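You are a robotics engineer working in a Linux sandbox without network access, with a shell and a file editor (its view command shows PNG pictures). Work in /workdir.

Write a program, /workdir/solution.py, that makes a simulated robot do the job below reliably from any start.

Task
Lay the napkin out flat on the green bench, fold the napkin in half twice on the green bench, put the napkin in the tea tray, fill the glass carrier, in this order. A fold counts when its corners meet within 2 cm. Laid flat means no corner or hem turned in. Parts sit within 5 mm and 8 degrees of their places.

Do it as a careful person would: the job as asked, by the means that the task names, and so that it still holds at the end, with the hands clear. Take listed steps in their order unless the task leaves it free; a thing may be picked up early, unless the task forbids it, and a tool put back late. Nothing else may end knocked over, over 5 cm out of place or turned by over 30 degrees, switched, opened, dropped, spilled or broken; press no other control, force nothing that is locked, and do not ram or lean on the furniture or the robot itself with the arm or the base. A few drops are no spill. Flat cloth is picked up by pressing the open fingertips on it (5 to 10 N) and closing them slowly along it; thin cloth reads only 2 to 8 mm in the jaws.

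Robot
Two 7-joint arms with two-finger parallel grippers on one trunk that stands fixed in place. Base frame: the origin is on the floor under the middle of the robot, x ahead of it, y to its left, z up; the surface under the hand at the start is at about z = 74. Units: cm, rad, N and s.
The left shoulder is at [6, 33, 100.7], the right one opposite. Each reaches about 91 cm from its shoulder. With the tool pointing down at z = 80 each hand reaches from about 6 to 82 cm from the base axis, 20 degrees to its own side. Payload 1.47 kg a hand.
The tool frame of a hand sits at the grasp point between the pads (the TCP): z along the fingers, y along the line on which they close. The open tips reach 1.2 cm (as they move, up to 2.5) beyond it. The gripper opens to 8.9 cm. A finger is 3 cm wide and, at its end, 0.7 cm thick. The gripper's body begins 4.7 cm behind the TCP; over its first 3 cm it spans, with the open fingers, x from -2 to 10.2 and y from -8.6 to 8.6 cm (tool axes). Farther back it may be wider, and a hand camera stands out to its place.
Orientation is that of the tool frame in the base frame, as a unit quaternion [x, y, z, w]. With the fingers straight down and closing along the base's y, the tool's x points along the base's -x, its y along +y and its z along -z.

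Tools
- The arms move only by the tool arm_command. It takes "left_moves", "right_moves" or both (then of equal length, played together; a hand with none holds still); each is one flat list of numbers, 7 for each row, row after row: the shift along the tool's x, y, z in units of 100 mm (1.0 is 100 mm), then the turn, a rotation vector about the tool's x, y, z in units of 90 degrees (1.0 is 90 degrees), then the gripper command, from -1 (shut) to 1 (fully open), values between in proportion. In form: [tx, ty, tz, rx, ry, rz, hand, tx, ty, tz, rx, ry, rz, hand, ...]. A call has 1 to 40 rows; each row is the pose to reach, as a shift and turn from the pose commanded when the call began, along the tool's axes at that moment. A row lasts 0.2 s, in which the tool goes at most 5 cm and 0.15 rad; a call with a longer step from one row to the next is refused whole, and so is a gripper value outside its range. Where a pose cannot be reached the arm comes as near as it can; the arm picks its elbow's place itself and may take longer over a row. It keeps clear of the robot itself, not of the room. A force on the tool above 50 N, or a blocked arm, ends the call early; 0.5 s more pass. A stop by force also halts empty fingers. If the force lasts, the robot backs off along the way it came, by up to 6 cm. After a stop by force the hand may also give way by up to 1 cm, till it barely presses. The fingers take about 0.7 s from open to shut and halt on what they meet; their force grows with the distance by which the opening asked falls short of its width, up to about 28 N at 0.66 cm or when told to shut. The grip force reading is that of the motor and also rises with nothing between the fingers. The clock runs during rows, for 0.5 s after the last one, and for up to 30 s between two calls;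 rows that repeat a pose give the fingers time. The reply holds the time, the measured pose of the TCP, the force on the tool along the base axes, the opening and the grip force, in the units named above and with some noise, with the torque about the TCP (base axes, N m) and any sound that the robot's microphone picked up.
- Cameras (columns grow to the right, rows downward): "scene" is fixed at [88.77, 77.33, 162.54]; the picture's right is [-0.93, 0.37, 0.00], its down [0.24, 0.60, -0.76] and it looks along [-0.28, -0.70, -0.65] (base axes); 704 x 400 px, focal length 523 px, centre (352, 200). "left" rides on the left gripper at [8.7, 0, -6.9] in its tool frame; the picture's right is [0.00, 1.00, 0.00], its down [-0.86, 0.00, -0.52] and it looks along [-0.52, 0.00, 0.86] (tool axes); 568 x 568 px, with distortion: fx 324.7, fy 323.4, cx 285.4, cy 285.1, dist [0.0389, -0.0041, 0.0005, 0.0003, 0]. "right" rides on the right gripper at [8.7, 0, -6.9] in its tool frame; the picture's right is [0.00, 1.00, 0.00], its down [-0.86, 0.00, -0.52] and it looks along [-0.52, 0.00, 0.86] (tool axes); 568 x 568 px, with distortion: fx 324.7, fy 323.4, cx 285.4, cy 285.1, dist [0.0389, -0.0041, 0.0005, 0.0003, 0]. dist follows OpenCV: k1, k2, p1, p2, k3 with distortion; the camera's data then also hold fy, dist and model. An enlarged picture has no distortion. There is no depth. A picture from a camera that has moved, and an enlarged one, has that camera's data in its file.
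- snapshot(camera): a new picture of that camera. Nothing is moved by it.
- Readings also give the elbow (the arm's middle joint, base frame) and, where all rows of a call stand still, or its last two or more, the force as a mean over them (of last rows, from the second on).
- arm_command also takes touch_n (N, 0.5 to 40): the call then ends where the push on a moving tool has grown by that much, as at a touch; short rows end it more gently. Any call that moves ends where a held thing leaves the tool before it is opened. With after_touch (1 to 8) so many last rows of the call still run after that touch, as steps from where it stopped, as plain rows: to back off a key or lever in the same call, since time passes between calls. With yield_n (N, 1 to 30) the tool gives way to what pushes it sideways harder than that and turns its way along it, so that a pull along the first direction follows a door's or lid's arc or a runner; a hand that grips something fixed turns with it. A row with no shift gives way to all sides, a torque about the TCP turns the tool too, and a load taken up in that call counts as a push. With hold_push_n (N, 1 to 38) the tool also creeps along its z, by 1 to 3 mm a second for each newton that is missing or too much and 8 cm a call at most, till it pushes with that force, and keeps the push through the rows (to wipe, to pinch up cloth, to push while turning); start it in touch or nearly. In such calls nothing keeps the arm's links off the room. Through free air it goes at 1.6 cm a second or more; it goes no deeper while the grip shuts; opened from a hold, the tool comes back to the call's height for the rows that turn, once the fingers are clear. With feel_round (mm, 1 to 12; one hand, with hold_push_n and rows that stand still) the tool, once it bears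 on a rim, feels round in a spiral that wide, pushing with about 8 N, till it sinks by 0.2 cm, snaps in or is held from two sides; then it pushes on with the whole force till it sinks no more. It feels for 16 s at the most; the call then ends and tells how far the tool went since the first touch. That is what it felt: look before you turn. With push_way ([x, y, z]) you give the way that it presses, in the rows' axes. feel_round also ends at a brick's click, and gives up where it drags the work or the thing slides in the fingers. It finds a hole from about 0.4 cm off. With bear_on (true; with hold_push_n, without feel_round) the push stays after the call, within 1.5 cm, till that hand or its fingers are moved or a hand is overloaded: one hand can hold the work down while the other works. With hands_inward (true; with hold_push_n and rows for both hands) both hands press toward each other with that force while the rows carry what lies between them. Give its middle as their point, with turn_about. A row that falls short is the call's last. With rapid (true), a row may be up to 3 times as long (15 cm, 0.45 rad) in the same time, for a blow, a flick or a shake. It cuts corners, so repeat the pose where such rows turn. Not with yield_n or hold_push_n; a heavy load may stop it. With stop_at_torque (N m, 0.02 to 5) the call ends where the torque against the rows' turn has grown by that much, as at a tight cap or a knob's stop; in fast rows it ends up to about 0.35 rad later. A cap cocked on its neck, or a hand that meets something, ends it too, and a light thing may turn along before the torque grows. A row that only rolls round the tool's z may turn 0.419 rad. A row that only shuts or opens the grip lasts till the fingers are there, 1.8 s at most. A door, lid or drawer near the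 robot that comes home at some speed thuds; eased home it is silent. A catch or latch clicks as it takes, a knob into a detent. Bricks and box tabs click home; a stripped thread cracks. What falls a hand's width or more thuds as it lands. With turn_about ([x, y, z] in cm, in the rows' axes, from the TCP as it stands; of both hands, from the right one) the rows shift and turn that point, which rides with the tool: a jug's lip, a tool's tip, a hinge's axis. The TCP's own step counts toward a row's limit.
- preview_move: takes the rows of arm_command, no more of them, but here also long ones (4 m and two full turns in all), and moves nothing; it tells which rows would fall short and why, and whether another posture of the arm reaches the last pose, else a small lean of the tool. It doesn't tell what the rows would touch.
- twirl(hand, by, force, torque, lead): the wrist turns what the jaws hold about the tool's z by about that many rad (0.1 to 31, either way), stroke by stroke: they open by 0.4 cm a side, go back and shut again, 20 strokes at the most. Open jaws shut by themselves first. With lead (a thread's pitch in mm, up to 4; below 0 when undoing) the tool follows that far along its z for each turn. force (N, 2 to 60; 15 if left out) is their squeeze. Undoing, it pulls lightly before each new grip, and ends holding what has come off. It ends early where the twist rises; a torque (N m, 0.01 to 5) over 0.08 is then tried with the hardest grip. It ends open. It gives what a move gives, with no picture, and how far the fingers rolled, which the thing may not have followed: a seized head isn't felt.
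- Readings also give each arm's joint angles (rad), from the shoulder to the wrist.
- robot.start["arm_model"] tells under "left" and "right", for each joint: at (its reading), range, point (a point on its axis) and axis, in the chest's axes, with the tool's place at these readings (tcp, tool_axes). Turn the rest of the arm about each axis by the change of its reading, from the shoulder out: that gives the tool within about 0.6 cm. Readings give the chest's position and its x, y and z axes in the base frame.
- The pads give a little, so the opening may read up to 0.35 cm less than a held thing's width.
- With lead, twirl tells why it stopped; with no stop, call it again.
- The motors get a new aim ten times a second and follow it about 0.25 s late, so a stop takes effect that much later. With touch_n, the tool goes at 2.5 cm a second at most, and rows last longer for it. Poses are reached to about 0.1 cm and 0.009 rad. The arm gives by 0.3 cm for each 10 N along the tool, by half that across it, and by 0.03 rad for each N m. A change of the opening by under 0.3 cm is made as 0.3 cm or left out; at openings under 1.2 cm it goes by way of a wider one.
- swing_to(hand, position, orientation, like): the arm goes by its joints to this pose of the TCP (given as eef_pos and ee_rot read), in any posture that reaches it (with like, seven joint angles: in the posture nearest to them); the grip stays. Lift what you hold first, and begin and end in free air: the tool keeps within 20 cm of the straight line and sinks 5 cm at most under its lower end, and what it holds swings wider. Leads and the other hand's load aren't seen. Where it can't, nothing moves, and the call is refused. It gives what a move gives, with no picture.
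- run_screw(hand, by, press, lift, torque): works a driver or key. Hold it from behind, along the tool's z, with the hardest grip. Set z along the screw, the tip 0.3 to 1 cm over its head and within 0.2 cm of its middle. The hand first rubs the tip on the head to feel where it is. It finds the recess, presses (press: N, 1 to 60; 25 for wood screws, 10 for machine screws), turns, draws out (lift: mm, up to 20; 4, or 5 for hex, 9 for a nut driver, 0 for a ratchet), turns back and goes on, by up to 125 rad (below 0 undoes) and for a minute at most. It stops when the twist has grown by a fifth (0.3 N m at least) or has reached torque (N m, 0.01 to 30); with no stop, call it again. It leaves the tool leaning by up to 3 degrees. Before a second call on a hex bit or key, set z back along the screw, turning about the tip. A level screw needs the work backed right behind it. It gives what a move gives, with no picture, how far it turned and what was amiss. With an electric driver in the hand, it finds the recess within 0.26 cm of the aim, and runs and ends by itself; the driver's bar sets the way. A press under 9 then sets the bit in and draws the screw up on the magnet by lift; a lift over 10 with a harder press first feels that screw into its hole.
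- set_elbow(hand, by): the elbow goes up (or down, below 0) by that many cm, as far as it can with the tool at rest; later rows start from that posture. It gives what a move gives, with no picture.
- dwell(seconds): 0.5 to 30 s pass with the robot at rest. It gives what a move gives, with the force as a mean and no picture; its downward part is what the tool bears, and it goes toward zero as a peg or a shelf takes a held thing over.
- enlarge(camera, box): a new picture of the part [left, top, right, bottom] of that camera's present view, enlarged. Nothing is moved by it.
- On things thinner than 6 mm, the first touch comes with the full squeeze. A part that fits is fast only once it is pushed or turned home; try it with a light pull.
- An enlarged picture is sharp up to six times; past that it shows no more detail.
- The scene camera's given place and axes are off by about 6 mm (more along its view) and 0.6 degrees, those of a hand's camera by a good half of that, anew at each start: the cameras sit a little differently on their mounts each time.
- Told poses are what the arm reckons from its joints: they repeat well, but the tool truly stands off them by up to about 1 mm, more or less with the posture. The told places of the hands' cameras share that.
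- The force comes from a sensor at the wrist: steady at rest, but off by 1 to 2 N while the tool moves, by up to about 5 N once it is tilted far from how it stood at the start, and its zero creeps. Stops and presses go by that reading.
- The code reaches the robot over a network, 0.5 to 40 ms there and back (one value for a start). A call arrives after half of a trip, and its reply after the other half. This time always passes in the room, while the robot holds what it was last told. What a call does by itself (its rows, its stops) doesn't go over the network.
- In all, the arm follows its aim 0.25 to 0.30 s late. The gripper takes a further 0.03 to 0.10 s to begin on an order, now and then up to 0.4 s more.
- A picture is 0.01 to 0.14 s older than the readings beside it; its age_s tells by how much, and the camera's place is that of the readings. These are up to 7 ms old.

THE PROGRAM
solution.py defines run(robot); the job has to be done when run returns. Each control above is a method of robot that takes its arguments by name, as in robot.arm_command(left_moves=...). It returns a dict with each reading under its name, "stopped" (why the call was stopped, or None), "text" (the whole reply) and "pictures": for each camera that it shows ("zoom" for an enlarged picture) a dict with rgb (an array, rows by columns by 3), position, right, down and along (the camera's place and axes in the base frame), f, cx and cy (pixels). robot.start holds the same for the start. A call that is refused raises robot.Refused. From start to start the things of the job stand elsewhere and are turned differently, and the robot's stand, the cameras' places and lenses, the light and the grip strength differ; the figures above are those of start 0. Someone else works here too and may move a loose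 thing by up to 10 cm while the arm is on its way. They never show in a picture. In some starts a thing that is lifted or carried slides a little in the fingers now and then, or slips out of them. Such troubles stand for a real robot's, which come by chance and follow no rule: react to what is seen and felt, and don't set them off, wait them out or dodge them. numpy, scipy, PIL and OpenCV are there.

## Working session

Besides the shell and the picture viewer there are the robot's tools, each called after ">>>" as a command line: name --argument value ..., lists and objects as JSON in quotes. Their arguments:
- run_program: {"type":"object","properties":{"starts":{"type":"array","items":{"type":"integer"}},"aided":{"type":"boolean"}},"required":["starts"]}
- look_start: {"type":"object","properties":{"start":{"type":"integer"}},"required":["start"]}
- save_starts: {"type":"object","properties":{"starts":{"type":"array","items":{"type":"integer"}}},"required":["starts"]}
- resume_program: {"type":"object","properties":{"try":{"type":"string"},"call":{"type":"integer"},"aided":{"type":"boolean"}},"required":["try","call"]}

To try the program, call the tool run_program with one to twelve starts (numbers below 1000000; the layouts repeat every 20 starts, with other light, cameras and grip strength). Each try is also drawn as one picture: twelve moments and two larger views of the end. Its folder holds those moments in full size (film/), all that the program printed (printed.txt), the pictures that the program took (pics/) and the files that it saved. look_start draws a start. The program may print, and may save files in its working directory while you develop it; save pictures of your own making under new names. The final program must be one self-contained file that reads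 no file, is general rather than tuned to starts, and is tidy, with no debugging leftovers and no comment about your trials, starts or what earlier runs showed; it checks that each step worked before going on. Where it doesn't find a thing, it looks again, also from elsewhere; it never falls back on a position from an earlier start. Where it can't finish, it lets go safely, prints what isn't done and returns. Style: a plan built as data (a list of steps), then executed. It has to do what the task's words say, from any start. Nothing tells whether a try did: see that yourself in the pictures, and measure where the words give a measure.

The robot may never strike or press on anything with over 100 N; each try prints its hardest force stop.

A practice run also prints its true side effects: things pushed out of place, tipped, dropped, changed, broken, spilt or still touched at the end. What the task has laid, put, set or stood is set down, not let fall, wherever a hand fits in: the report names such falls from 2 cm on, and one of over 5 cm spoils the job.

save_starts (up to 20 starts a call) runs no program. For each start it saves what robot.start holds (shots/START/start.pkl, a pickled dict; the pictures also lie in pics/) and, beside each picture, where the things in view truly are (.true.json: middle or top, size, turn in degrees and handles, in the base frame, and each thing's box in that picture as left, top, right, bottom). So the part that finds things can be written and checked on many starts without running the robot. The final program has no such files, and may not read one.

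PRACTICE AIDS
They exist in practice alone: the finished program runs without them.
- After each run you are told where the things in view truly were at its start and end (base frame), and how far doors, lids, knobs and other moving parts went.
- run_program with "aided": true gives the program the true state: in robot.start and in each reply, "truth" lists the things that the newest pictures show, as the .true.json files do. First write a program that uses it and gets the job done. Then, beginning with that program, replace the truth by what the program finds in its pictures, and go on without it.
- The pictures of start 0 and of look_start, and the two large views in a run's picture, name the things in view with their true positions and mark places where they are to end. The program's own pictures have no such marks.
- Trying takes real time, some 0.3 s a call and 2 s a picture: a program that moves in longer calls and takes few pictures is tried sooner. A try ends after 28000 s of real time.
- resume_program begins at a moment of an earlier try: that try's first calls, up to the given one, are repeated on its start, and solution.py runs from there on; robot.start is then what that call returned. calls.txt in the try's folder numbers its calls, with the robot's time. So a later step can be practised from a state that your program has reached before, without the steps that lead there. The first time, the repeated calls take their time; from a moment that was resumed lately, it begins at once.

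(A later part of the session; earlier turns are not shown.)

>>> run_program --starts '[141,142,143,144,145,146,147,148,149,150,151,152]' --aided true

```text
start 141: the program ran to its end; ended at 539 s after 290 calls; force stops 0; side effects: none; picture: runs/077_start141/film.png
truly, at the start (base frame, cm): napkin middle [52.0, -15.0, 76.1], its own corners [[53.4, -13.5, 74.1], [42.5, -20.2, 74.6], [46.4, -12.5, 75.2], [53.2, -17.6, 78.9]], 17% lying open; green bench top [69.8, -14.8, 74.0], turned -90.0 degrees; tea tray top [53.5, -45.5, 74.4], turned -85.0 degrees; glass carrier middle [61.2, 14.4, 80.7], turned -88.0 degrees; chai glass middle [36.7, 6.4, 78.0], turned -109.0 degrees; chai glass middle [37.9, 19.6, 78.0], turned -96.0 degrees; chai glass middle [45.9, 8.9, 78.0], turned -102.0 degrees; chai glass middle [48.3, 19.3, 78.0], turned -81.0 degrees; tea tray middle [53.5, -45.5, 75.1], turned -85.0 degrees
truly, at the end (base frame, cm): napkin middle [54.3, -46.1, 75.0], its own corners [[62.6, -37.0, 74.5], [61.7, -38.8, 74.6], [62.2, -39.0, 74.5], [62.6, -38.5, 75.3]], 26% lying open; green bench top [69.8, -14.8, 74.0], turned -90.0 degrees; tea tray top [53.5, -45.5, 74.4], turned -85.0 degrees; glass carrier middle [61.2, 14.4, 80.7], turned -88.0 degrees; chai glass middle [46.9, 30.6, 78.0], turned -115.0 degrees; chai glass middle [37.9, 19.6, 78.0], turned -96.0 degrees; chai glass middle [59.9, 29.0, 78.0], turned -102.0 degrees; chai glass middle [48.3, 19.3, 78.0], turned -81.0 degrees; tea tray middle [53.5, -45.5, 75.1], turned -85.0 degrees

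start 142: the program ran to its end; ended at 550 s after 292 calls; force stops 0; side effects: none; picture: runs/077_start142/film.png
truly, at the start (base frame, cm): napkin middle [47.0, -15.0, 76.1], its own corners [[48.4, -13.5, 74.1], [37.5, -20.2, 74.6], [41.4, -12.5, 75.2], [48.2, -17.6, 78.9]], 17% lying open; green bench top [64.8, -14.8, 74.0], turned -90.0 degrees; tea tray top [45.1, -46.6, 74.4], turned -67.0 degrees; glass carrier middle [56.8, 14.6, 80.7], turned -85.0 degrees; chai glass middle [32.3, 6.2, 78.0], turned -96.0 degrees; chai glass middle [34.0, 17.1, 78.0], turned -95.0 degrees; chai glass middle [43.5, 7.2, 78.0], turned -101.0 degrees; chai glass middle [43.8, 18.7, 78.0], turned -74.0 degrees; tea tray middle [45.1, -46.6, 75.1], turned -67.0 degrees
truly, at the end (base frame, cm): napkin middle [41.6, -14.8, 74.5], its own corners [[50.2, -6.2, 74.1], [49.0, -5.9, 74.1], [50.8, -8.9, 74.1], [48.7, -12.8, 74.1]], 25% lying open; green bench top [64.8, -14.8, 74.0], turned -90.0 degrees; glass carrier middle [56.8, 14.6, 80.7], turned -85.0 degrees; chai glass middle [46.4, 40.5, 78.0], turned -93.0 degrees; chai glass middle [34.0, 17.1, 78.0], turned -95.0 degrees; chai glass middle [47.7, 29.6, 78.0], turned -95.0 degrees; chai glass middle [43.8, 18.7, 78.0], turned -74.0 degrees; tea tray middle [45.1, -46.6, 75.1], turned -67.0 degrees

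start 143: the program ran to its end; ended at 611 s after 315 calls; force stops 0; side effects: none; picture: runs/077_start143/film.png
truly, at the start (base frame, cm): napkin middle [42.0, -20.0, 76.1], its own corners [[43.4, -18.5, 74.1], [32.5, -25.2, 74.6], [36.4, -17.5, 75.2], [43.2, -22.6, 78.9]], 17% lying open; green bench top [59.8, -19.8, 74.0], turned -90.0 degrees; tea tray top [42.1, -53.7, 74.4], turned -85.0 degrees; glass carrier middle [51.9, 7.2, 80.7], turned -85.0 degrees; chai glass middle [28.6, 3.1, 78.0], turned -90.0 degrees; chai glass middle [27.9, 12.5, 78.0], turned -59.0 degrees; chai glass middle [36.8, 4.6, 78.0], turned -101.0 degrees; chai glass middle [39.4, 14.5, 78.0], turned -96.0 degrees
truly, at the end (base frame, cm): napkin middle [41.5, -21.0, 74.4], its own corners [[51.0, -13.7, 74.1], [49.9, -13.3, 74.1], [47.2, -10.9, 74.7], [49.1, -14.3, 74.1]], 29% lying open; green bench top [59.8, -19.8, 74.0], turned -90.0 degrees; glass carrier middle [51.9, 7.2, 80.7], turned -85.0 degrees; chai glass middle [46.4, 23.2, 78.0], turned -90.0 degrees; chai glass middle [27.9, 12.5, 78.0], turned -59.0 degrees; chai glass middle [58.7, 22.4, 78.0], turned -100.0 degrees; chai glass middle [39.4, 14.5, 78.0], turned -96.0 degrees; tea tray middle [42.1, -53.7, 75.1], turned -85.0 degrees

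start 144: the program ran to its end; ended at 431 s after 234 calls; force stops 0; side effects: none; picture: runs/077_start144/film.png
truly, at the start (base frame, cm): napkin middle [47.0, -25.0, 76.1], its own corners [[48.4, -23.6, 74.1], [37.5, -30.2, 74.6], [41.4, -22.6, 75.2], [48.2, -27.6, 78.9]], 17% lying open; green bench top [64.8, -24.8, 74.0], turned -90.0 degrees; tea tray top [48.7, -57.6, 74.4], turned -96.0 degrees; glass carrier middle [56.2, 4.8, 80.7], turned -124.0 degrees; chai glass middle [30.8, -2.6, 78.0], turned -102.0 degrees; chai glass middle [33.7, 9.2, 78.0], turned -56.0 degrees; chai glass middle [40.4, 0.6, 78.0], turned -94.0 degrees; chai glass middle [42.4, 9.8, 78.0], turned -95.0 degrees; tea tray middle [48.7, -57.6, 75.1], turned -96.0 degrees
truly, at the end (base frame, cm): napkin middle [41.2, -24.7, 74.6], its own corners [[47.9, -14.9, 74.8], [48.7, -17.0, 74.5], [49.9, -17.7, 74.1], [48.8, -16.8, 74.1]], 27% lying open; green bench top [64.8, -24.8, 74.0], turned -90.0 degrees; tea tray top [48.7, -57.6, 74.4], turned -96.0 degrees; glass carrier middle [56.2, 4.8, 80.7], turned -124.0 degrees; chai glass middle [32.5, 2.3, 78.0], turned -99.0 degrees; chai glass middle [33.7, 9.2, 78.0], turned -56.0 degrees; chai glass middle [44.3, 20.6, 78.0], turned -94.0 degrees; chai glass middle [42.4, 9.8, 78.0], turned -95.0 degrees; tea tray middle [48.7, -57.6, 75.1], turned -96.0 degrees

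start 145: the program ran to its end; ended at 527 s after 288 calls; force stops 0; side effects: none; picture: runs/077_start145/film.png
truly, at the start (base frame, cm): napkin middle [47.0, -15.0, 76.1], its own corners [[48.4, -13.5, 74.1], [37.5, -20.2, 74.6], [41.4, -12.5, 75.2], [48.2, -17.6, 78.9]], 17% lying open; green bench top [64.8, -14.8, 74.0], turned -90.0 degrees; tea tray top [47.3, -49.9, 74.4], turned -89.0 degrees; glass carrier middle [54.3, 12.6, 80.7], turned -93.0 degrees; chai glass middle [34.7, 9.8, 78.0], turned -86.0 degrees; chai glass middle [34.6, 17.8, 78.0], turned -95.0 degrees; chai glass middle [42.7, 9.9, 78.0], turned -94.0 degrees; chai glass middle [42.1, 19.0, 78.0], turned -93.0 degrees; spice box middle [60.6, 29.7, 57.5], turned -90.0 degrees; tea tray middle [47.3, -49.9, 75.1], turned -89.0 degrees
truly, at the end (base frame, cm): napkin middle [41.5, -18.9, 74.6], its own corners [[50.4, -12.6, 74.1], [49.5, -11.0, 74.1], [49.0, -9.9, 74.4], [46.3, -12.8, 74.6]], 26% lying open; green bench top [64.8, -14.8, 74.0], turned -90.0 degrees; glass carrier middle [54.3, 12.6, 80.7], turned -93.0 degrees; chai glass middle [34.7, 9.8, 78.0], turned -86.0 degrees; chai glass middle [34.6, 17.8, 78.0], turned -95.0 degrees; chai glass middle [42.7, 9.9, 78.0], turned -94.0 degrees; chai glass middle [42.1, 19.0, 78.0], turned -93.0 degrees; tea tray middle [47.3, -49.9, 75.1], turned -89.0 degrees

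start 146: the program ran to its end; ended at 641 s after 352 calls; force stops 0; side effects: none; picture: runs/077_start146/film.png
truly, at the start (base frame, cm): napkin middle [52.0, -30.0, 76.1], its own corners [[53.4, -28.5, 74.1], [42.5, -35.2, 74.6], [46.4, -27.5, 75.2], [53.2, -32.6, 78.9]], 17% lying open; green bench top [69.8, -29.8, 74.0], turned -90.0 degrees; tea tray top [49.8, -63.3, 74.4], turned -68.0 degrees; glass carrier middle [60.7, -3.4, 80.7], turned -80.0 degrees; chai glass middle [38.9, -6.8, 78.0], turned -82.0 degrees; chai glass middle [37.1, 1.6, 78.0], turned -79.0 degrees; chai glass middle [47.6, -5.1, 78.0], turned -92.0 degrees; chai glass middle [47.8, 4.2, 78.0], turned -98.0 degrees; tea tray middle [49.8, -63.3, 75.1], turned -68.0 degrees
truly, at the end (base frame, cm): napkin middle [41.1, -30.3, 74.5], its own corners [[49.0, -18.7, 74.1], [50.4, -22.2, 74.1], [46.9, -23.5, 75.3], [48.5, -23.8, 74.6]], 28% lying open; green bench top [69.8, -29.8, 74.0], turned -90.0 degrees; tea tray top [49.3, -63.6, 74.4], turned -67.0 degrees; glass carrier middle [60.7, -3.4, 80.7], turned -80.0 degrees; chai glass middle [40.9, 13.2, 78.0], turned -81.0 degrees; chai glass middle [37.1, 1.6, 78.0], turned -79.0 degrees; chai glass middle [57.7, 11.1, 78.0], turned -91.0 degrees; chai glass middle [47.8, 4.2, 78.0], turned -98.0 degrees; tea tray middle [49.3, -63.6, 75.1], turned -67.0 degrees

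start 147: the program ran to its end; ended at 453 s after 239 calls; force stops 0; side effects: none; picture: runs/077_start147/film.png
truly, at the start (base frame, cm): napkin middle [42.0, -30.0, 76.1], its own corners [[43.4, -28.6, 74.1], [32.5, -35.2, 74.6], [36.4, -27.6, 75.2], [43.2, -32.6, 78.9]], 17% lying open; green bench top [59.8, -29.8, 74.0], turned -90.0 degrees; tea tray top [42.1, -59.7, 74.4], turned -106.0 degrees; glass carrier middle [49.5, 2.2, 80.7], turned -99.0 degrees; chai glass middle [27.9, -7.4, 78.0], turned -107.0 degrees; chai glass middle [27.3, 3.4, 78.0], turned -85.0 degrees; chai glass middle [36.2, -7.3, 78.0], turned -96.0 degrees; chai glass middle [35.8, 3.0, 78.0], turned -87.0 degrees; tea tray middle [42.1, -59.7, 75.1], turned -106.0 degrees
truly, at the end (base frame, cm): napkin middle [41.8, -26.2, 74.4], its own corners [[49.9, -16.6, 74.2], [49.4, -18.6, 74.1], [49.8, -19.2, 74.1], [50.6, -18.3, 74.1]], 28% lying open; green bench top [59.8, -29.8, 74.0], turned -90.0 degrees; tea tray top [42.3, -60.6, 74.4], turned -104.0 degrees; glass carrier middle [49.5, 2.2, 80.7], turned -99.0 degrees; chai glass middle [46.1, 28.9, 78.0], turned -118.0 degrees; chai glass middle [27.3, 3.4, 78.0], turned -85.0 degrees; chai glass middle [44.4, 17.6, 78.0], turned -94.0 degrees; chai glass middle [35.8, 3.0, 78.0], turned -87.0 degrees

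start 148: the program ran to its end; ended at 614 s after 320 calls; force stops 0; side effects: none; picture: runs/077_start148/film.png
truly, at the start (base frame, cm): napkin middle [42.0, -20.0, 76.1], its own corners [[43.4, -18.5, 74.1], [32.5, -25.2, 74.6], [36.4, -17.5, 75.2], [43.2, -22.6, 78.9]], 17% lying open; green bench top [59.8, -19.8, 74.0], turned -90.0 degrees; tea tray top [40.8, -49.7, 74.4], turned -88.0 degrees; glass carrier middle [51.5, 6.3, 80.7], turned -108.0 degrees; chai glass middle [26.7, 2.4, 78.0], turned -63.0 degrees; chai glass middle [26.6, 14.2, 78.0], turned -68.0 degrees; chai glass middle [36.2, 1.6, 78.0], turned -100.0 degrees; chai glass middle [37.9, 13.0, 78.0], turned -68.0 degrees; tea tray middle [40.8, -49.7, 75.1], turned -88.0 degrees
truly, at the end (base frame, cm): napkin middle [40.5, -20.6, 74.4], its own corners [[48.1, -12.9, 74.1], [48.1, -12.4, 74.6], [47.1, -10.0, 74.1], [48.5, -12.5, 74.2]], 29% lying open; green bench top [59.8, -19.8, 74.0], turned -90.0 degrees; glass carrier middle [52.7, 9.3, 80.7], turned -108.0 degrees; chai glass middle [46.8, 32.4, 78.0], turned -64.0 degrees; chai glass middle [46.2, 21.4, 78.0], turned -100.0 degrees; chai glass middle [37.9, 13.0, 78.0], turned -68.0 degrees; tea tray middle [40.8, -49.7, 75.1], turned -88.0 degrees; spice box middle [55.6, 24.7, 57.5], turned -90.0 degrees

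start 149: the program ran to its end; ended at 582 s after 327 calls; force stops 2, the hardest at 58 N; side effects: none; picture: runs/077_start149/film.png
truly, at the start (base frame, cm): napkin middle [42.0, -25.0, 76.1], its own corners [[43.4, -23.6, 74.1], [32.5, -30.2, 74.6], [36.4, -22.6, 75.2], [43.2, -27.6, 78.9]], 17% lying open; green bench top [59.8, -24.8, 74.0], turned -90.0 degrees; tea tray top [42.1, -54.4, 74.4], turned -89.0 degrees; glass carrier middle [51.4, 2.5, 80.7], turned -54.0 degrees; chai glass middle [25.8, -1.6, 78.0], turned -100.0 degrees; chai glass middle [29.4, 10.1, 78.0], turned -112.0 degrees; chai glass middle [36.7, 0.1, 78.0], turned -89.0 degrees; chai glass middle [37.6, 7.6, 78.0], turned -95.0 degrees; tea tray middle [42.1, -54.4, 75.1], turned -89.0 degrees
truly, at the end (base frame, cm): napkin middle [48.9, -21.3, 74.2], its own corners [[32.9, -2.9, 74.5], [31.5, -36.4, 74.7], [64.7, -38.7, 74.1], [65.4, -7.5, 74.2]], 96% lying open; green bench top [59.8, -24.8, 74.0], turned -90.0 degrees; tea tray top [42.1, -54.6, 74.4], turned -89.0 degrees; glass carrier middle [51.5, 5.1, 80.7], turned -54.0 degrees; chai glass middle [47.9, 26.8, 78.0], turned -98.0 degrees; chai glass middle [29.4, 10.1, 78.0], turned -112.0 degrees; chai glass middle [44.9, 16.6, 78.0], turned -89.0 degrees; chai glass middle [37.6, 7.6, 78.0], turned -95.0 degrees

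start 150: the program ran to its end; ended at 550 s after 301 calls; force stops 0; side effects: none; picture: runs/077_start150/film.png
truly, at the start (base frame, cm): napkin middle [47.0, -15.0, 76.1], its own corners [[48.4, -13.5, 74.1], [37.5, -20.2, 74.6], [41.4, -12.5, 75.2], [48.2, -17.6, 78.9]], 17% lying open; green bench top [64.8, -14.8, 74.0], turned -90.0 degrees; tea tray top [50.5, -46.9, 74.4], turned -77.0 degrees; glass carrier middle [57.4, 11.7, 80.7], turned -63.0 degrees; chai glass middle [32.4, 8.5, 78.0], turned -103.0 degrees; chai glass middle [32.0, 17.7, 78.0], turned -55.0 degrees; chai glass middle [41.9, 7.4, 78.0], turned -113.0 degrees; chai glass middle [43.4, 19.7, 78.0], turned -91.0 degrees; tea tray middle [50.5, -46.9, 75.1], turned -77.0 degrees
truly, at the end (base frame, cm): napkin middle [42.1, -15.2, 74.4], its own corners [[50.6, -8.0, 74.3], [49.5, -7.6, 74.9], [49.0, -5.2, 74.8], [50.6, -7.4, 74.3]], 29% lying open; green bench top [64.8, -14.8, 74.0], turned -90.0 degrees; glass carrier middle [57.4, 14.0, 80.7], turned -62.0 degrees; chai glass middle [46.5, 38.6, 78.0], turned -102.0 degrees; chai glass middle [32.0, 17.7, 78.0], turned -55.0 degrees; chai glass middle [52.4, 27.4, 78.0], turned -115.0 degrees; chai glass middle [43.4, 19.7, 78.0], turned -91.0 degrees; tea tray middle [50.5, -46.9, 75.1], turned -77.0 degrees; spice box middle [60.6, 29.7, 57.5], turned -90.0 degrees

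start 151: the program ran to its end; ended at 571 s after 293 calls; force stops 0; side effects: napkin is still touched; picture: runs/077_start151/film.png
truly, at the start (base frame, cm): napkin middle [52.0, -20.0, 76.1], its own corners [[53.4, -18.5, 74.1], [42.5, -25.2, 74.6], [46.4, -17.5, 75.2], [53.2, -22.6, 78.9]], 17% lying open; green bench top [69.8, -19.8, 74.0], turned -90.0 degrees; tea tray top [52.5, -49.2, 74.4], turned -72.0 degrees; glass carrier middle [61.0, 7.8, 80.7], turned -94.0 degrees; chai glass middle [36.4, 4.3, 78.0], turned -89.0 degrees; chai glass middle [39.2, 13.4, 78.0], turned -114.0 degrees; chai glass middle [48.0, 4.0, 78.0], turned -78.0 degrees; chai glass middle [49.0, 12.0, 78.0], turned -85.0 degrees; tea tray middle [52.5, -49.2, 75.1], turned -72.0 degrees
truly, at the end (base frame, cm): napkin middle [57.0, -12.6, 74.6], its own corners [[55.5, 9.3, 75.8], [40.3, -16.9, 76.0], [65.8, -32.1, 74.1], [53.5, -5.9, 74.9]], 61% lying open; green bench top [69.8, -19.8, 74.0], turned -90.0 degrees; tea tray top [52.5, -49.2, 74.4], turned -72.0 degrees; glass carrier middle [63.8, 10.0, 80.7], turned -95.0 degrees; chai glass middle [60.7, 22.4, 78.0], turned -90.0 degrees; chai glass middle [39.2, 13.4, 78.0], turned -114.0 degrees; chai glass middle [48.1, 24.2, 78.0], turned -78.0 degrees; chai glass middle [49.0, 12.0, 78.0], turned -85.0 degrees; tea tray middle [52.5, -49.2, 75.1], turned -72.0 degrees

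start 152: the program ran to its end; ended at 543 s after 285 calls; force stops 0; side effects: none; picture: runs/077_start152/film.png
truly, at the start (base frame, cm): napkin middle [52.0, -15.0, 76.1], its own corners [[53.4, -13.5, 74.1], [42.5, -20.2, 74.6], [46.4, -12.5, 75.2], [53.2, -17.6, 78.9]], 17% lying open; green bench top [69.8, -14.8, 74.0], turned -90.0 degrees; tea tray top [55.2, -47.4, 74.4], turned -76.0 degrees; glass carrier middle [60.9, 11.6, 80.7], turned -62.0 degrees; chai glass middle [39.7, 8.3, 78.0], turned -87.0 degrees; chai glass middle [36.4, 20.5, 78.0], turned -66.0 degrees; chai glass middle [47.0, 9.2, 78.0], turned -87.0 degrees; chai glass middle [47.0, 20.0, 78.0], turned -84.0 degrees; tea tray middle [55.2, -47.4, 75.1], turned -76.0 degrees
truly, at the end (base frame, cm): napkin middle [42.9, -16.0, 74.5], its own corners [[51.0, -7.5, 74.2], [49.5, -7.3, 74.6], [51.3, -7.7, 74.1], [51.6, -9.7, 74.1]], 27% lying open; green bench top [69.8, -14.8, 74.0], turned -90.0 degrees; tea tray top [55.3, -47.5, 74.4], turned -77.0 degrees; glass carrier middle [61.0, 14.0, 80.7], turned -62.0 degrees; chai glass middle [55.9, 26.5, 78.0], turned -87.0 degrees; chai glass middle [36.4, 20.5, 78.0], turned -66.0 degrees; chai glass middle [47.1, 33.1, 78.0], turned -87.0 degrees; chai glass middle [47.0, 20.0, 78.0], turned -84.0 degrees; tea tray middle [55.3, -47.5, 75.1], turned -77.0 degrees; spice box middle [65.6, 29.7, 57.5], turned -90.0 degrees
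```

```bash
cd /workdir; python3 dev/s2.py '077*' | cut -c1-330; grep -h "AGAIN" runs/077*/log.txt | tr '\n' ';'
```

```text
077_start141 [[[36.64,]!! [[[45.79,]
 93 MOVED chai glass [59.9, 29.0, 78.0]0 call 45 !! [0.17]107:any kite [0.5]124:hem180 kite [0.43]154:any180 [0.46]181:hem0 [0.5]208:hem0 kite [0.4]239:hem0 [0.6]271:any180 miss[0.23,0.03][0.56]285:hem180 [0.6]293:hem180 [0.97]e0.7 SQ [0.98]e0.6 s0.6 k0.7 SH [1.0]e0.8 s0.8 k-0.3 
 364 FLAT fold1=1.53 fold1=1.3 fold2=1.93 tray=2.06
077_start142 [[[43.5,]!! [[[32.29,]
 76 MOVED chai glass [46.4, 40.5, 78.0]0 call 38 !! [0.17]92:any kite [0.57]108:hem180 !! miss[0.0][0.55]123:hem0 [0.56]135:hem0 [0.96]e1.3 UNR [0.97]e0.9 UNR [0.99]e0.1 SQ [0.99]e0.2 s0.4 k0.7 SH [1.0]e0.0 s0.4 k-0.1 
 240 FLAT fold1=1.42 !! fold2=4.44 
 357 UNFOLD stack 369:hem0 [0.96]e0.1 SQ [0.99]e0.1 s0.3 k-1.2 SH [0.98]e0.0 s0.3 k0.1 
 436 FLAT fold1=1.3 fold1=2.1 fold2=6.8
077_start143 [[[28.65,]!! [[[36.82,]
 80 MOVED chai glass [58.7, 22.4, 78.0]0 call 38 !! [0.17]97:any kite [0.58]117:hem180 miss[0.0][0.57]130:hem180 [0.97]e0.1 SQ [1.0]e0.1 s0.3 k0.4 
 183 FLAT fold1=0.37 !! fold2=1.53 !! tray=2.06 
 335 UNFOLD stack fold2=2.56 miss[0.03]385:hem0 [0.3]415:any0 [0.85]447:hem180 [0.88]e0.1? SQ [0.98]e0.1 s0.7 k-0.5 
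 483 FLAT fold1=0.91 fold1=1.73 !! fold2=4.68
077_start144 [[[30.78,]
 49 FAIL the glass was not gripped [[[32.52,]
 55 FAIL a glass is no longer where it stood [[32.73,]
 118 MOVED chai glass [44.4, 20.6, 78.0]0 call 70 !! [0.17]131:any kite [0.45]148:any180 kite [0.4]175:any180 [0.6]202:hem0 [0.72]230:hem180 [0.97]e0.3 SQ [1.0]e0.1 s0.4 k0.7 SH [0.98]e0.1 s0.3 k-0.3 
 298 FLAT fold1=0.46 fold1=0.46 fold2=3.59
077_start145 [0.17]31:any kite [0.5]48:any180 kite [0.57]62:any180 [0.77]86:hem0 [0.96]e-0.1 SQ [0.98]e0.0 s0.4 k-0.5 
 138 FLAT fold1=1.31 fold2=4.43 
 230 UNFOLD stack miss[0.0]251:hem0 [0.43]279:hem180 miss[0.2,0.08][0.41]295:any180 kite [0.23]310:any180 kite [0.32]322:any180 [0.81]348:hem0 [0.95]e1.7 UNR [0.97]e0.8 SQ [0.98]e0.2 s0.4 k1.5 SH [1.0]e0.1 s0.3 k0.1 
 433 FLAT fold1=3.44 fold2=3.89
077_start146 [[[38.93,]!! [[[47.7,]
 79 MOVED chai glass [57.7, 11.1, 78.0]0 call 41 !! [0.17]93:any kite [0.46]112:hem180 [0.47]123:any0 [0.45]150:any0 [0.47]176:any0 [0.46]200:any0 [0.46]223:any0 [0.47]235:any0 [0.6]261:any0 [0.6]286:any0 [0.69]314:any0 [0.44]342:hem180 [0.45]352:any180 [0.69]380:hem180 [0.72]391:hem180 [0.87]e0.5? SQ [0.95]e0.0? ASIDE [0.98][0.
 546 FLAT fold1=2.95 fold2=5.35
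077_start147 [[27.89,]
 38 FAIL the glass was not gripped [[[27.86,]
 43 FAIL a glass is no longer where it stood [[[34.37,]
 86 MOVED chai glass [44.4, 17.6, 78.0]0 call 52 !! [[[27.72,]
 110 MOVED chai glass [26.7, -7.2, 78.0]0 call 60 !! 
 124 FAIL a glass slipped from the fingers [[[26.58,]
 170 MOVED chai glass [46.4, 28.9, 78.1]3 call 89 !! [0.17]185:any kite [0.48]206:any180 kite [0.4]220:hem0 [0.42]251:hem180 
 274 MOVED tea tray [42.3, -60.5, 75.1]0 call 139 [0.97]e0.7 SQ [1.0]e-0.1 s0.3 k1.3 SH [0.98]e0.1 s0.3 k0.1 
 320 FLAT fold1=0.55 fold1=0.55 fold2=2.53
077_start148 [[[36.25,]!! [[[26.61,]
 80 MOVED chai glass [46.8, 32.4, 78.0]0 call 39 !! 
 98 MOVED glass carrier [52.7, 9.3, 80.7]0 call 45 [0.17]112:any kite [0.42]131:hem-2 [0.95]e2.6 UNR [0.97]e0.2 SQ [1.0]e0.2 s0.3 k-0.7 SH [0.99]e0.0 s0.3 k0.3 
 218 FLAT fold1=0.45 fold1=0.77 fold1=1.42 !! fold2=5.6 
 366 UNFOLD stack 379:hem-2 miss[0.09][0.28]392:hem178 [0.65]422:any-2 [0.66]448:hem178 [0.97]e0.0 SQ [0.99]e-0.1 s0.3 k1.4 SH [0.99]e0.1 s0.3 k0.3 
 516 FLAT fold1=1.58 fold2=3.07
077_start149 [[37.64,]!! [[[25.77,]
 97 MOVED chai glass [47.9, 26.8, 78.0]0 call 51 !! 
 115 MOVED glass carrier [51.5, 5.1, 80.7]0 call 57 [0.17][0.17]139:any kite [0.46]156:hem180 [0.48]167:hem180 miss[0.24,0.0]!! [0.45]185:any0 !! kite !! [0.26]196:any kite [0.43]214:hem0 [0.43]223:hem0 miss[0.0,0.15][0.42]238:hem0 kite [0.36]267:any180 !! kite [0.18]281:any kite [0.38]298:any180 [0.53]332:any180 [0.47]357:any18
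 580 FAIL the napkin did not come to lie flat 
077_start150 [[[41.92,]!! [[[32.36,]
 76 MOVED chai glass [46.5, 38.6, 78.0]0 call 38 !! 
 95 MOVED glass carrier [57.4, 14.0, 80.7]0 call 44 [0.17]107:any kite [0.45]125:any0 kite [0.32]135:any0 [0.4]162:hem180 !! kite [0.36][0.36]203:any180 [0.42]234:hem0 [0.43]243:any0 [0.84]267:hem180 [0.87]279:hem180 [0.86]308:hem0 [0.86]336:hem0 [0.94]e2.2 UNR [0.99]e0.4 SQ [0.99]e0.6 s0.6 k0.8 SH [0.99]e0.8 s0.8 k0.1 
 417 FLAT fold1=0.93 fold1=0.97 fold2=3.26
077_start151 [[[48.11,]!! [[[36.36,]
 74 MOVED chai glass [60.7, 22.4, 78.0]1 call 37 !! 
 94 MOVED glass carrier [63.8, 10.0, 80.7]0 call 43 [0.17]104:any kite [0.54]122:any180 kite [0.39]133:any180 [0.79]158:hem180 [0.81]187:hem0 [0.89]e2.0? UNR [0.9]e0.8? SQ [0.97]e0.2 s0.5 k-1.3 SH [0.99]e0.2 s0.5 k0.1 
 269 FLAT fold1=0.63 fold2=4.69 
 376 UNFOLD stack 389:hem0 [0.47]421:any0 [0.56]452:any0 [0.56]478:any0 [0.55]503:any0 [0.53]528:any0 [0.57]539:any0 [0.6]
 568 FAIL the napkin did not come to lie flat 
077_start152 [[46.93,]!! [[[47.04,]
 95 MOVED chai glass [47.2, 33.1, 78.0]0 call 47 !! 
 115 MOVED glass carrier [61.0, 14.0, 80.7]0 call 53 [0.17]126:any kite [0.53]144:hem180 [0.99]e0.1 SQ [1.0]e0.1 s0.3 k0.5 
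 198 FLAT fold1=0.81 fold2=4.53 
 322 UNFOLD stack 334:hem0 [0.95]e1.2 UNR [0.97]e0.6 SQ [1.0]e-0.1 s0.3 k-0.3 
 399 FLAT fold1=0.92 fold1=1.32 fold1=1.42 fold2=3.24
260 AGAIN [0.15, 0.2];484 AGAIN [0.53, 0.27];537 AGAIN [0.92, 0.27];266 AGAIN [0.68, 0.28];292 AGAIN [0.87, 0.31];221 AGAIN [0.15, 0.19];449 AGAIN [0.93, 0.28];475 AGAIN [0.81, 0.28];
```

```bash
cd /workdir; grep "PROBE" runs/077*/log.txt | sed 's/runs.077_start//;s/.log.txt//;s/before.*after/ /' | cut -c1-260
```

```text
141:415 PROBE 1 0 0.0 [(4, 120, 0.3), (1.4, 80, 2.4), (0.7, 20, 1.5), (-1.5, 0, -0.3)]   [[-0.23, 0.39], [-0.87, -33.35], [-0.68, -33.55], [-0.27, -0.81]] lean 0.0
141:432 PROBE 1 1 0.0 [(4, 100, 1.2), (1.4, 40, 3.3), (0.7, 20, 1.2), (-1.5, 30, 0.2)]   [[-0.23, 0.39], [-0.77, -33.35], [-0.58, -33.56], [-0.27, -0.81]] lean 0.0
141:498 PROBE 2 0 0.0 [(4, 190, 2.6), (2.0, 180, 3.7), (1.5, 140, 5.1), (1.0, 80, 3.4), (0.5, 40, 3.1), (-2, -120, 1.5)]   [[-0.14, 1.24], [-1.31, -0.0], [-0.84, -0.35], [-0.06, -0.41]] lean 0.0
141:539 PROBE 2 0 0.4 [(4, 230, 1.8), (2.0, 170, 2.9)]   [[0.11, 1.3], [-0.97, -0.46], [-0.49, -0.73], [-0.04, -0.25]] lean 0.0
142:357 PROBE 2 0 0.0 [(4, 180, 2.2), (2.0, 180, 3.3), (1.5, 160, 4.9), (1.0, 120, 5.6), (0.5, 100, 5.0), (-2, -100, 2.2)]   [[2.18, 0.24], [-1.91, 1.85], [-0.47, -0.38], [1.3, 0.06]] lean 0.0
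142:550 PROBE 2 0 0.0 [(4, 180, 1.6), (2.0, 100, 1.2), (1.5, 80, 0.8), (1.0, 50, 0.9), (0.5, 70, 0.1), (-2, 30, 0.1)]   [[0.03, -0.34], [-1.19, 0.1], [0.83, -3.13], [-0.91, -6.81]] lean 0.0
143:282 PROBE 2 0 0.0 [(4, 220, 2.7), (2.0, 180, 4.5), (1.5, 150, 6.1), (1.0, 140, 5.5), (0.5, 90, 5.8), (-2, -100, 4.5)]   [[0.97, 0.17], [-0.23, 0.16], [-0.41, -0.73], [0.17, 0.06]] lean 0.0
143:335 PROBE 2 0 0.4 [(4, 190, 2.6), (2.0, 180, 3.6), (1.5, 140, 5.1), (1.0, 100, 5.3), (0.5, 80, 5.3)]   [[1.2, 0.16], [0.08, 0.2], [0.47, -1.76], [0.27, 0.07]] lean 0.0
143:611 PROBE 2 0 0.0 [(4, 220, 2.0), (2.0, 100, 2.9), (1.5, 80, 2.8), (1.0, 40, 2.4), (0.5, 10, 2.0), (-2, 40, -0.1)]   [[-0.01, -0.36], [-1.16, 0.06], [-4.13, 2.42], [-1.84, -0.84]] lean 0.0
144:350 PROBE 1 0 0.0 [(4, 60, 0.9), (1.4, 70, 0.1), (0.7, 50, 0.2), (-1.5, -20, 0.1)]   [[-0.09, -0.3], [-0.29, -0.19], [-0.36, -33.57], [-0.77, -33.37]] lean 0.0
144:367 PROBE 1 1 0.0 [(4, 100, 0.5), (1.4, 70, 0.6), (0.7, 20, 0.3), (-1.5, 30, 0.1)]   [[-0.09, -0.3], [-0.29, -0.19], [-0.36, -33.47], [-0.77, -33.27]] lean 0.0
144:431 PROBE 2 0 0.0 [(4, 200, 2.3), (2.0, 180, 4.1), (1.5, 170, 4.1), (1.0, 120, 6.2), (0.5, 60, 6.4), (-2, -110, 2.7)]   [[-0.69, 2.33], [-0.03, 0.01], [1.16, -0.78], [0.09, 0.23]] lean 0.0
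145:230 PROBE 2 0 0.0 [(4, 190, 3.4), (2.0, 150, 3.8), (1.5, 140, 4.7), (1.0, 100, 4.9), (0.5, 90, 4.9), (-2, -90, 2.6)]   [[0.08, 1.81], [0.47, -0.8], [0.07, -0.13], [-2.78, 2.08]] lean 0.0
145:527 PROBE 2 0 0.0 [(4, 250, 2.2), (2.0, 100, 3.3), (1.5, 70, 3.7), (1.0, 70, 3.2), (0.5, 0, 2.4), (-2, 10, 0.0)]   [[0.59, -1.92], [-0.39, -0.32], [-0.94, 0.77], [-3.41, -2.02]] lean 0.0
146:641 PROBE 2 0 0.0 [(4, 180, 1.9), (2.0, 170, 3.4), (1.5, 130, 4.3), (1.0, 90, 3.9), (0.5, 90, 3.7), (-2, 0, 4.0)]   [[2.56, 3.7], [3.41, 0.01], [-0.2, -0.81], [1.33, -1.33]] lean 0.0
147:373 PROBE 1 0 0.0 [(4, 130, 0.5), (1.4, 60, 1.6), (0.7, 30, 2.4)]   [[-0.08, 0.12], [-0.43, -32.72], [-0.34, -33.21], [-0.29, -0.16]] lean 0.0
147:389 PROBE 1 1 0.0 [(4, 90, 2.3), (1.4, 40, 1.9), (0.7, -20, 2.1), (-1.5, -70, -0.4)]   [[-0.08, 0.12], [-0.43, -32.72], [-0.34, -33.21], [-0.29, -0.16]] lean 0.0
147:453 PROBE 2 0 0.0 [(4, 200, 2.8), (2.0, 140, 3.5), (1.5, 110, 3.5), (1.0, 60, 4.4), (0.5, 10, 2.7), (-2, -40, 0.3)]   [[-0.67, 1.53], [-1.22, -0.44], [-0.85, -1.05], [-0.05, -0.19]] lean 0.0
148:366 PROBE 2 0 0.0 [(4, 190, 0.7), (2.0, 140, 2.4), (1.5, 110, 2.7), (1.0, 100, 3.4), (0.5, 50, 2.9), (-2, -30, 1.4)]   [[2.09, 1.72], [2.38, -0.78], [-0.18, -0.41], [-2.36, 2.14]] lean 0.0
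148:614 PROBE 2 0 0.0 [(4, 190, 3.3), (2.0, 150, 4.0), (1.5, 140, 5.6), (1.0, 100, 5.6), (0.5, 60, 5.7), (-2, -150, 2.1)]   [[0.04, -0.52], [0.02, -0.02], [-1.09, 2.37], [0.43, -0.11]] lean 0.0
150:473 PROBE 1 0 0.0 [(4, 140, 1.8), (1.4, 140, 3.3), (0.7, 100, 5.2), (-1.5, -40, 4.3)]   [[-0.57, -33.46], [-0.06, 0.07], [-0.4, 1.0], [-0.37, -32.74]] lean 0.0
150:488 PROBE 1 1 0.0 [(4, 110, 2.8), (1.4, 120, 3.2), (0.7, 50, 4.1)]   [[-0.58, -33.56], [-0.06, 0.07], [-0.4, 1.0], [0.01, -33.03]] lean 0.0
150:550 PROBE 2 0 0.0 [(4, 250, 2.9), (2.0, 220, 5.7), (1.5, 220, 7.6), (1.0, 210, 8.4), (0.5, 160, 10.3), (-2, -60, 10.3)]   [[1.23, -0.26], [0.03, 0.16], [-0.66, 2.58], [1.17, 0.35]] lean 0.0
151:376 PROBE 2 0 0.0 [(4, 230, 3.2), (2.0, 210, 3.7), (1.5, 190, 5.2), (1.0, 140, 7.8), (0.5, 110, 9.4), (-2, 20, 7.1)]   [[3.22, 0.69], [3.11, -1.43], [0.56, -0.53], [-1.14, 0.16]] lean 0.0
152:322 PROBE 2 0 0.0 [(4, 270, 3.1), (2.0, 180, 5.3), (1.5, 160, 6.7), (1.0, 140, 7.2), (0.5, 100, 8.2), (-2, -70, 5.4)]   [[0.95, 0.35], [-3.44, -0.07], [-0.98, -0.47], [0.07, 0.14]] lean 0.0
152:543 PROBE 2 0 0.0 [(4, 250, 3.2), (2.0, 190, 5.4), (1.5, 160, 7.3), (1.0, 140, 6.4), (0.5, 100, 6.9), (-2, -40, 5.7)]   [[0.27, -0.12], [-1.21, 0.29], [0.57, -0.36], [0.92, -2.38]] lean 0.0
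```

```bash
cd /workdir; python3 dev/f4.py 'runs/077*' | grep -v "gathered\|probed" | cut -c1-170
```

```text
077_start141 400 ['0.25', '0.1'] fold1 in-out L [-0.1  1.3] R [-0.2  0.2]
077_start141 438 ['0.25', '0.1'] fold1 in-out L [ 0.0  1.2] R [-0.2  0.2]
     shut     L [-0.2  1.2] R [-0.1  0.1] moved To [-1.3 -2.1] Bo [ 0.3  3.3]  [0.29, 0.29] 
     hung     z [ 0.0 -2.1 -0.4 -0.7] x [ 0.0  0.1 -0.5 -0.1] y [ 0.0 -1.1 -2.4 -3.6]
     landed   along [ 0.0  1.6  0.0 -0.2] across [ 0.0 -0.3 -1.5 -0.9] gap 2.
     fold2    along [ 0.0  1.7  0.4  0.1] across [ 0.0 -0.1 -1.3 -0.8] gap 1.93
     shut     L [ 0.0  1.4] R [-0.5  0.2] moved To [  0.4 -10.9] Bo [-0.4 21.9]  [0.41] 
     up       z [ 0.0 -1.8 -0.7 -0.8] x [ 0.0  0.7 -0.4 -0.1] y [ 0.0 -1.2 -2.5 -3.2]
     landed   along [ 0.0  1.4 -0.5 -0.8] across [ 0.0  0.1 -0.7 -0.2] gap 2.22
     tray     along [ 0.0  1.5 -0.3 -0.5] across [ 0.0  0.1 -0.9 -0.4] gap 2.06
077_start142 306 ['0.25', '0.1'] fold1 in-out L [ 1.0  0.1] R [-0.1 -0.1]
     shut     L [ 1.1  0.2] R [-0.2 -0.4] moved To [ 0.1 -2.8] Bo [-0.3  2.9]  [0.27, 0.32] 
     hung     z [ 0.0 -0.3 -1.7  0.0] x [ 0.0  1.5 -1.5 -0.2] y [ 0.0 -2.2 -2.3 -3.7]
     landed   along [ 0.0  0.1  1.5 -0.6] across [ 0.0  1.0 -3.1 -1.6] gap 4.38
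     fold2    along [ 0.0  0.2  1.5 -0.5] across [ 0.0  1.0 -3.2 -1.7] gap 4.44
077_start142 473 ['0.25', '0.1'] fold1 in-out L [-0.9  0.1] R [ 0.0 -0.7]
     shut     L [-0.9  0.1] R [-0.4 -1.7] moved To [-0.5 -3.1] Bo [-0.7  2.9]  [0.53, 0.27] 
077_start142 498 ['0.25', '0.1'] fold1 in-out L [-0.9  0.1] R [-0.4 -1.8]
     shut     L [-0.8  0.1] R [-0.3 -1.6] moved To [-0.4 -2.6] Bo [ 0.5  3.0]  [0.32, 0.32] 
     hung     z [ 0.0 -0.5  0.7  2.4] x [ 0.0 -1.3 -0.4 -0.1] y [ 0.0 -1.6 -4.9 -5.9]
     landed   along [ 0.0  0.4 -3.0 -7.1] across [ 0.0 -1.3 -0.6 -1.8] gap 7.52
     fold2    along [ 0.0  0.3 -2.7 -6.5] across [ 0.0 -1.2  0.5 -1.2] gap 6.8
077_start143 225 ['0.25', '0.1'] fold1 in-out L [ 0.1 -0.1] R [-0.1  0.3]
     shut     L [ 0.4  0.1] R [-0.2  0.1] moved To [-0.4 -2.9] Bo [ 0.4  3.0]  [0.24, 0.27] 
     hung     z [ 0.0 -0.2  0.1  0.2] x [ 0.0  0.9  0.9 -0.1] y [ 0.0 -0.7 -1.8 -2.4]
     landed   along [ 0.0  0.1 -0.0 -1.1] across [ 0.0  0.8 -0.4 -0.5] gap 1.77
     fold2    along [ 0.0  0.0 -0.0 -0.8] across [ 0.0  0.8 -0.4 -0.5] gap 1.53
     shut     L [ 1.1  0.0] R [ 0.2  0.9] moved To [ -0.1 -10.6] Bo [-0.6 22.4]  [0.71] 
     up       z [ 0.0  0.1 -0.3  0.2] x [ 0.0  1.4  0.1 -0.2] y [ 0.0 -0.2 -1.6 -2.0]
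     landed   along [ 0.0 -0.4 -0.5 -2.3] across [ 0.0  1.8  0.6  1.0] gap 2.51
     tray     along [ 0.0  0.2  0.1 -1.8] across [ 0.0  1.0 -0.1  0.5] gap 2.06
     shut     L [ 1.6 -0.3] R [-0.5  1.9] moved To [ -0.3 -42.9] Bo [  0.6 -11.4]  [0.71] 
     up       z [ 0.0  0.3 -0.1  1.0] x [ 0.0  1.8  0.8  0.9] y [ 0.0 -0.1 -1.6 -2.2]
     landed   along [ 0.0 -0.3 -0.4 -2.7] across [ 0.0  1.9  0.8  1.3] gap 3.
     fold2    along [ 0.0  0.0 -0.1 -2.3] across [ 0.0  1.7  0.6  1.1] gap 2.56
077_start143 525 ['0.25', '0.1'] fold1 in-out L [-0.3 -0.8] R [-0.2 -0.5]
     shut     L [-0.9  0.2] R [-0.5 -1.6] moved To [ 0.4 -3.3] Bo [ 0.4  3.3]  [0.92, 0.27] 
077_start143 551 ['0.25', '0.1'] fold1 in-out L [-0.8  0.1] R [-0.5 -1.5]
     shut     L [-0.6 -0.2] R [-1.2 -2.3] moved To [-1.6 -1.6] Bo [-0.2  2.3]  [0.27, 0.27] 
     hung     z [ 0.0 -0.2 -2.6  0.1] x [ 0.0 -0.8 -3.6 -2.0] y [ 0.0 -1.3 -1.9 -2.9]
     landed   along [ 0.0  0.2  2.0 -1.2] across [ 0.0 -1.1 -4.3 -2.2] gap 4.82
     fold2    along [ 0.0  0.4  2.7 -0.6] across [ 0.0 -1.1 -3.7 -1.9] gap 4.68
077_start144 336 ['0.25', '0.1'] fold1 in-out L [ 0.2 -0.1] R [-0.4  0.2]
077_start144 374 ['0.25', '0.1'] fold1 in-out L [ 0.2 -0.1] R [-0.4  0.2]
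     shut     L [ 0.1  0.5] R [-0.6  0.0] moved To [-2.2 -2.5] Bo [ 0.8  3.2]  [0.29, 0.24] 
     hung     z [ 0.0 -2.4 -1.8 -1.7] x [ 0.0 -1.1 -0.1  0.8] y [ 0.0 -0.3 -4.5 -4.7]
     landed   along [ 0.0  2.2  0.3 -0.5] across [ 0.0 -1.2 -0.0  1.2] gap 3.66
     fold2    along [ 0.0  2.2  0.3 -0.7] across [ 0.0 -0.8  0.1  1.2] gap 3.59
077_start145 178 ['0.25', '0.1'] fold1 in-out L [-0.4  0.0] R [-0.1 -1.3]
     shut     L [-1.2  0.5] R [-0.1 -1.7] moved To [-0.2 -2.1] Bo [-0.1  2.9]  [0.29, 0.29] 
     hung     z [ 0.0 -1.6 -1.7  0.8] x [ 0.0 -2.7 -0.3  0.0] y [ 0.0  0.4 -1.0 -0.9]
     landed   along [ 0.0  1.6  1.3 -1.3] across [ 0.0 -3.2 -1.3 -0.5] gap 3.98
     fold2    along [ 0.0  1.7  1.9 -0.7] across [ 0.0 -3.2 -0.3  0.5] gap 4.43
077_start145 474 ['0.25', '0.1'] fold1 in-out L [-0.8  0.4] R [-2.1  2.6]
     shut     L [-1.0  1.0] R [-2.3  2.4] moved To [-1.0 -2.7] Bo [ 0.3  3.1]  [0.29, 0.29] 
     hung     z [ 0.0 -0.9  0.2 -1.4] x [ 0.0 -1.0 -3.0 -0.3] y [ 0.0  0.7 -0.8 -2.7]
     landed   along [ 0.0  0.6 -2.1 -1.3] across [ 0.0 -0.8 -2.8  0.9] gap 3.83
     fold2    along [ 0.0  0.9 -1.8 -1.6] across [ 0.0 -0.4 -2.9  0.9] gap 3.89
077_start146 587 ['0.25', '0.1'] fold1 in-out L [ 2.5 -1.2] R [-0.3 -2.1]
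     shut     L [ 2.5 -1.3] R [-0.4 -2.8] moved To [ 0.6 -2.8] Bo [-0.1  3.1]  [0.4, 0.28] 
     hung     z [ 0.0  0.1 -3.3 -1.5] x [ 0.0  2.1  3.9  4.1] y [ 0.0 -1.9 -4.6 -2.7]
     landed   along [ 0.0 -0.1  3.7  0.9] across [ 0.0  1.3  1.9  3.3] gap 4.35
     fold2    along [ 0.0 -0.2  4.7  1.3] across [ 0.0  1.7  2.3  3.6] gap 5.35
077_start147 359 ['0.25', '0.1'] fold1 in-out L [ 0.2  0.3] R [-0.1  0.5]
077_start147 395 ['0.25', '0.1'] fold1 in-out L [ 0.2  0.3] R [-0.1  0.5]
     shut     L [-0.1  0.7] R [-0.1  0.5] moved To [ 0.0 -2.6] Bo [ 0.5  3.0]  [0.25, 0.25] 
     hung     z [ 0.0 -1.6  0.3  0.2] x [ 0.0 -0.6 -0.5 -0.8] y [ 0.0 -0.4 -2.4 -2.7]
     landed   along [ 0.0  1.6 -0.5 -1.1] across [ 0.0 -0.8 -1.2 -0.8] gap 2.73
     fold2    along [ 0.0  1.6 -0.3 -0.9] across [ 0.0 -0.6 -1.1 -0.7] gap 2.53
077_start148 256 ['0.25', '0.1'] fold1 in-out L [-0.4  0.2] R [ 0.2 -0.2]
     shut     L [-0.5  0.8] R [ 0.3 -0.7] moved To [-0.2 -3.0] Bo [ 0.6  3.1]  [0.68, 0.28] 
077_start148 281 ['0.25', '0.1'] fold1 in-out L [-0.2  0.1] R [ 0.3 -0.7]
     shut     L [-1.1  1.4] R [ 0.1 -1.1] moved To [ 0.0 -2.4] Bo [ 0.7  2.6]  [0.87, 0.31] 
077_start148 306 ['0.25', '0.1'] fold1 in-out L [-0.9  1.1] R [ 0.2 -0.7]
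     shut     L [-1.2  1.3] R [ 0.4 -0.8] moved To [-0.3 -2.2] Bo [ 0.0  2.4]  [0.31, 0.28] 
     hung     z [ 0.0 -2.3 -2.3 -0.5] x [ 0.0 -2.5  1.7  1.9] y [ 0.0  0.1  0.5 -1.5]
     landed   along [ 0.0  2.3  2.4  0.0] across [ 0.0 -2.6  1.8  2.4] gap 5.51
     fold2    along [ 0.0  2.2  2.2 -0.1] across [ 0.0 -2.5  2.0  2.6] gap 5.6
077_start148 556 ['0.25', '0.1'] fold1 in-out L [-0.2  1.0] R [ 1.3  0.9]
     shut     L [-0.3  1.5] R [ 1.1  0.7] moved To [-0.5 -2.6] Bo [ 0.7  2.9]  [0.28, 0.31] 
     hung     z [ 0.0 -1.9  0.2  0.1] x [ 0.0 -0.7  2.1  1.6] y [ 0.0  0.2 -1.3 -1.6]
     landed   along [ 0.0  2.1 -0.4 -0.8] across [ 0.0 -1.0  0.8  0.4] gap 3.27
     fold2    along [ 0.0  2.3 -0.1 -0.5] across [ 0.0 -1.1  0.4  0.0] gap 3.07
077_start150 459 ['0.25', '0.1'] fold1 in-out L [-0.3  0.8] R [ 0.1  0.7]
077_start150 496 ['0.25', '0.1'] fold1 in-out L [-0.3  0.9] R [ 0.5  0.5]
     shut     L [-0.2  1.5] R [ 0.5  0.3] moved To [ 0.0 -2.5] Bo [ 0.4  3.1]  [0.29, 0.29] 
     hung     z [ 0.0 -1.7  0.3  0.1] x [ 0.0 -1.1  0.3  0.4] y [ 0.0  0.2 -1.4 -2.6]
     landed   along [ 0.0  1.8 -0.3 -0.9] across [ 0.0 -0.4  0.4  0.5] gap 2.94
     fold2    along [ 0.0  2.4  0.2 -0.4] across [ 0.0 -0.4  1.1  1.1] gap 3.26
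077_start151 318 ['0.25', '0.1'] fold1 in-out L [-0.1 -0.5] R [-0.2 -0.6]
     shut     L [-0.4 -0.3] R [ 0.0 -1.0] moved To [-0.5 -2.8] Bo [-0.1  3.1]  [0.37, 0.28] 
     hung     z [ 0.0 -0.5 -1.3  0.4] x [ 0.0 -1.5  2.1  2.3] y [ 0.0 -0.1 -1.9 -2.6]
     landed   along [ 0.0  0.5  1.2 -1.3] across [ 0.0 -1.7  1.5  2.1] gap 4.21
     fold2    along [ 0.0  0.4  1.7 -0.4] across [ 0.0 -1.6  2.5  3.0] gap 4.69
077_start152 270 ['0.25', '0.1'] fold1 in-out L [ 0.7  0.4] R [ 0.1 -0.6]
     shut     L [ 0.9  0.3] R [-0.2 -0.9] moved To [-0.3 -2.2] Bo [ 0.2  3.3]  [0.31, 0.28] 
     hung     z [ 0.0 -0.3 -1.1  0.5] x [ 0.0  1.0 -1.8 -0.6] y [ 0.0 -0.3 -2.6 -3.0]
     landed   along [ 0.0  0.2 -0.8 -1.0] across [ 0.0  0.8 -3.9 -1.4] gap 4.79
     fold2    along [ 0.0  0.2 -0.3 -0.7] across [ 0.0  1.0 -3.5 -1.0] gap 4.53
077_start152 435 ['0.25', '0.1'] fold1 in-out L [-0.9 -0.2] R [ 0.1 -0.6]
     shut     L [-0.8 -0.1] R [ 0.1 -1.4] moved To [-0.6 -2.8] Bo [-0.1  3.4]  [0.93, 0.28] 
077_start152 464 ['0.25', '0.1'] fold1 in-out L [-0.9  0.0] R [ 0.2 -1.3]
     shut     L [-0.9  0.0] R [ 0.0 -1.6] moved To [ 0.0 -2.6] Bo [ 0.3  2.7]  [0.81, 0.28] 
077_start152 488 ['0.25', '0.1'] fold1 in-out L [-0.9  0.0] R [ 0.2 -1.4]
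     shut     L [-0.9 -0.2] R [-0.2 -2.1] moved To [-0.5 -2.7] Bo [ 0.1  2.7]  [0.28, 0.28] 
     hung     z [ 0.0 -0.2  0.0  1.8] x [ 0.0 -1.7  1.1  1.0] y [ 0.0 -0.3 -3.6 -3.5]
     landed   along [ 0.0  0.4 -0.7 -2.3] across [ 0.0 -1.6  0.3  0.3] gap 3.32
     fold2    along [ 0.0  0.3 -0.2 -2.1] across [ 0.0 -1.5  0.4  0.6] gap 3.24
```

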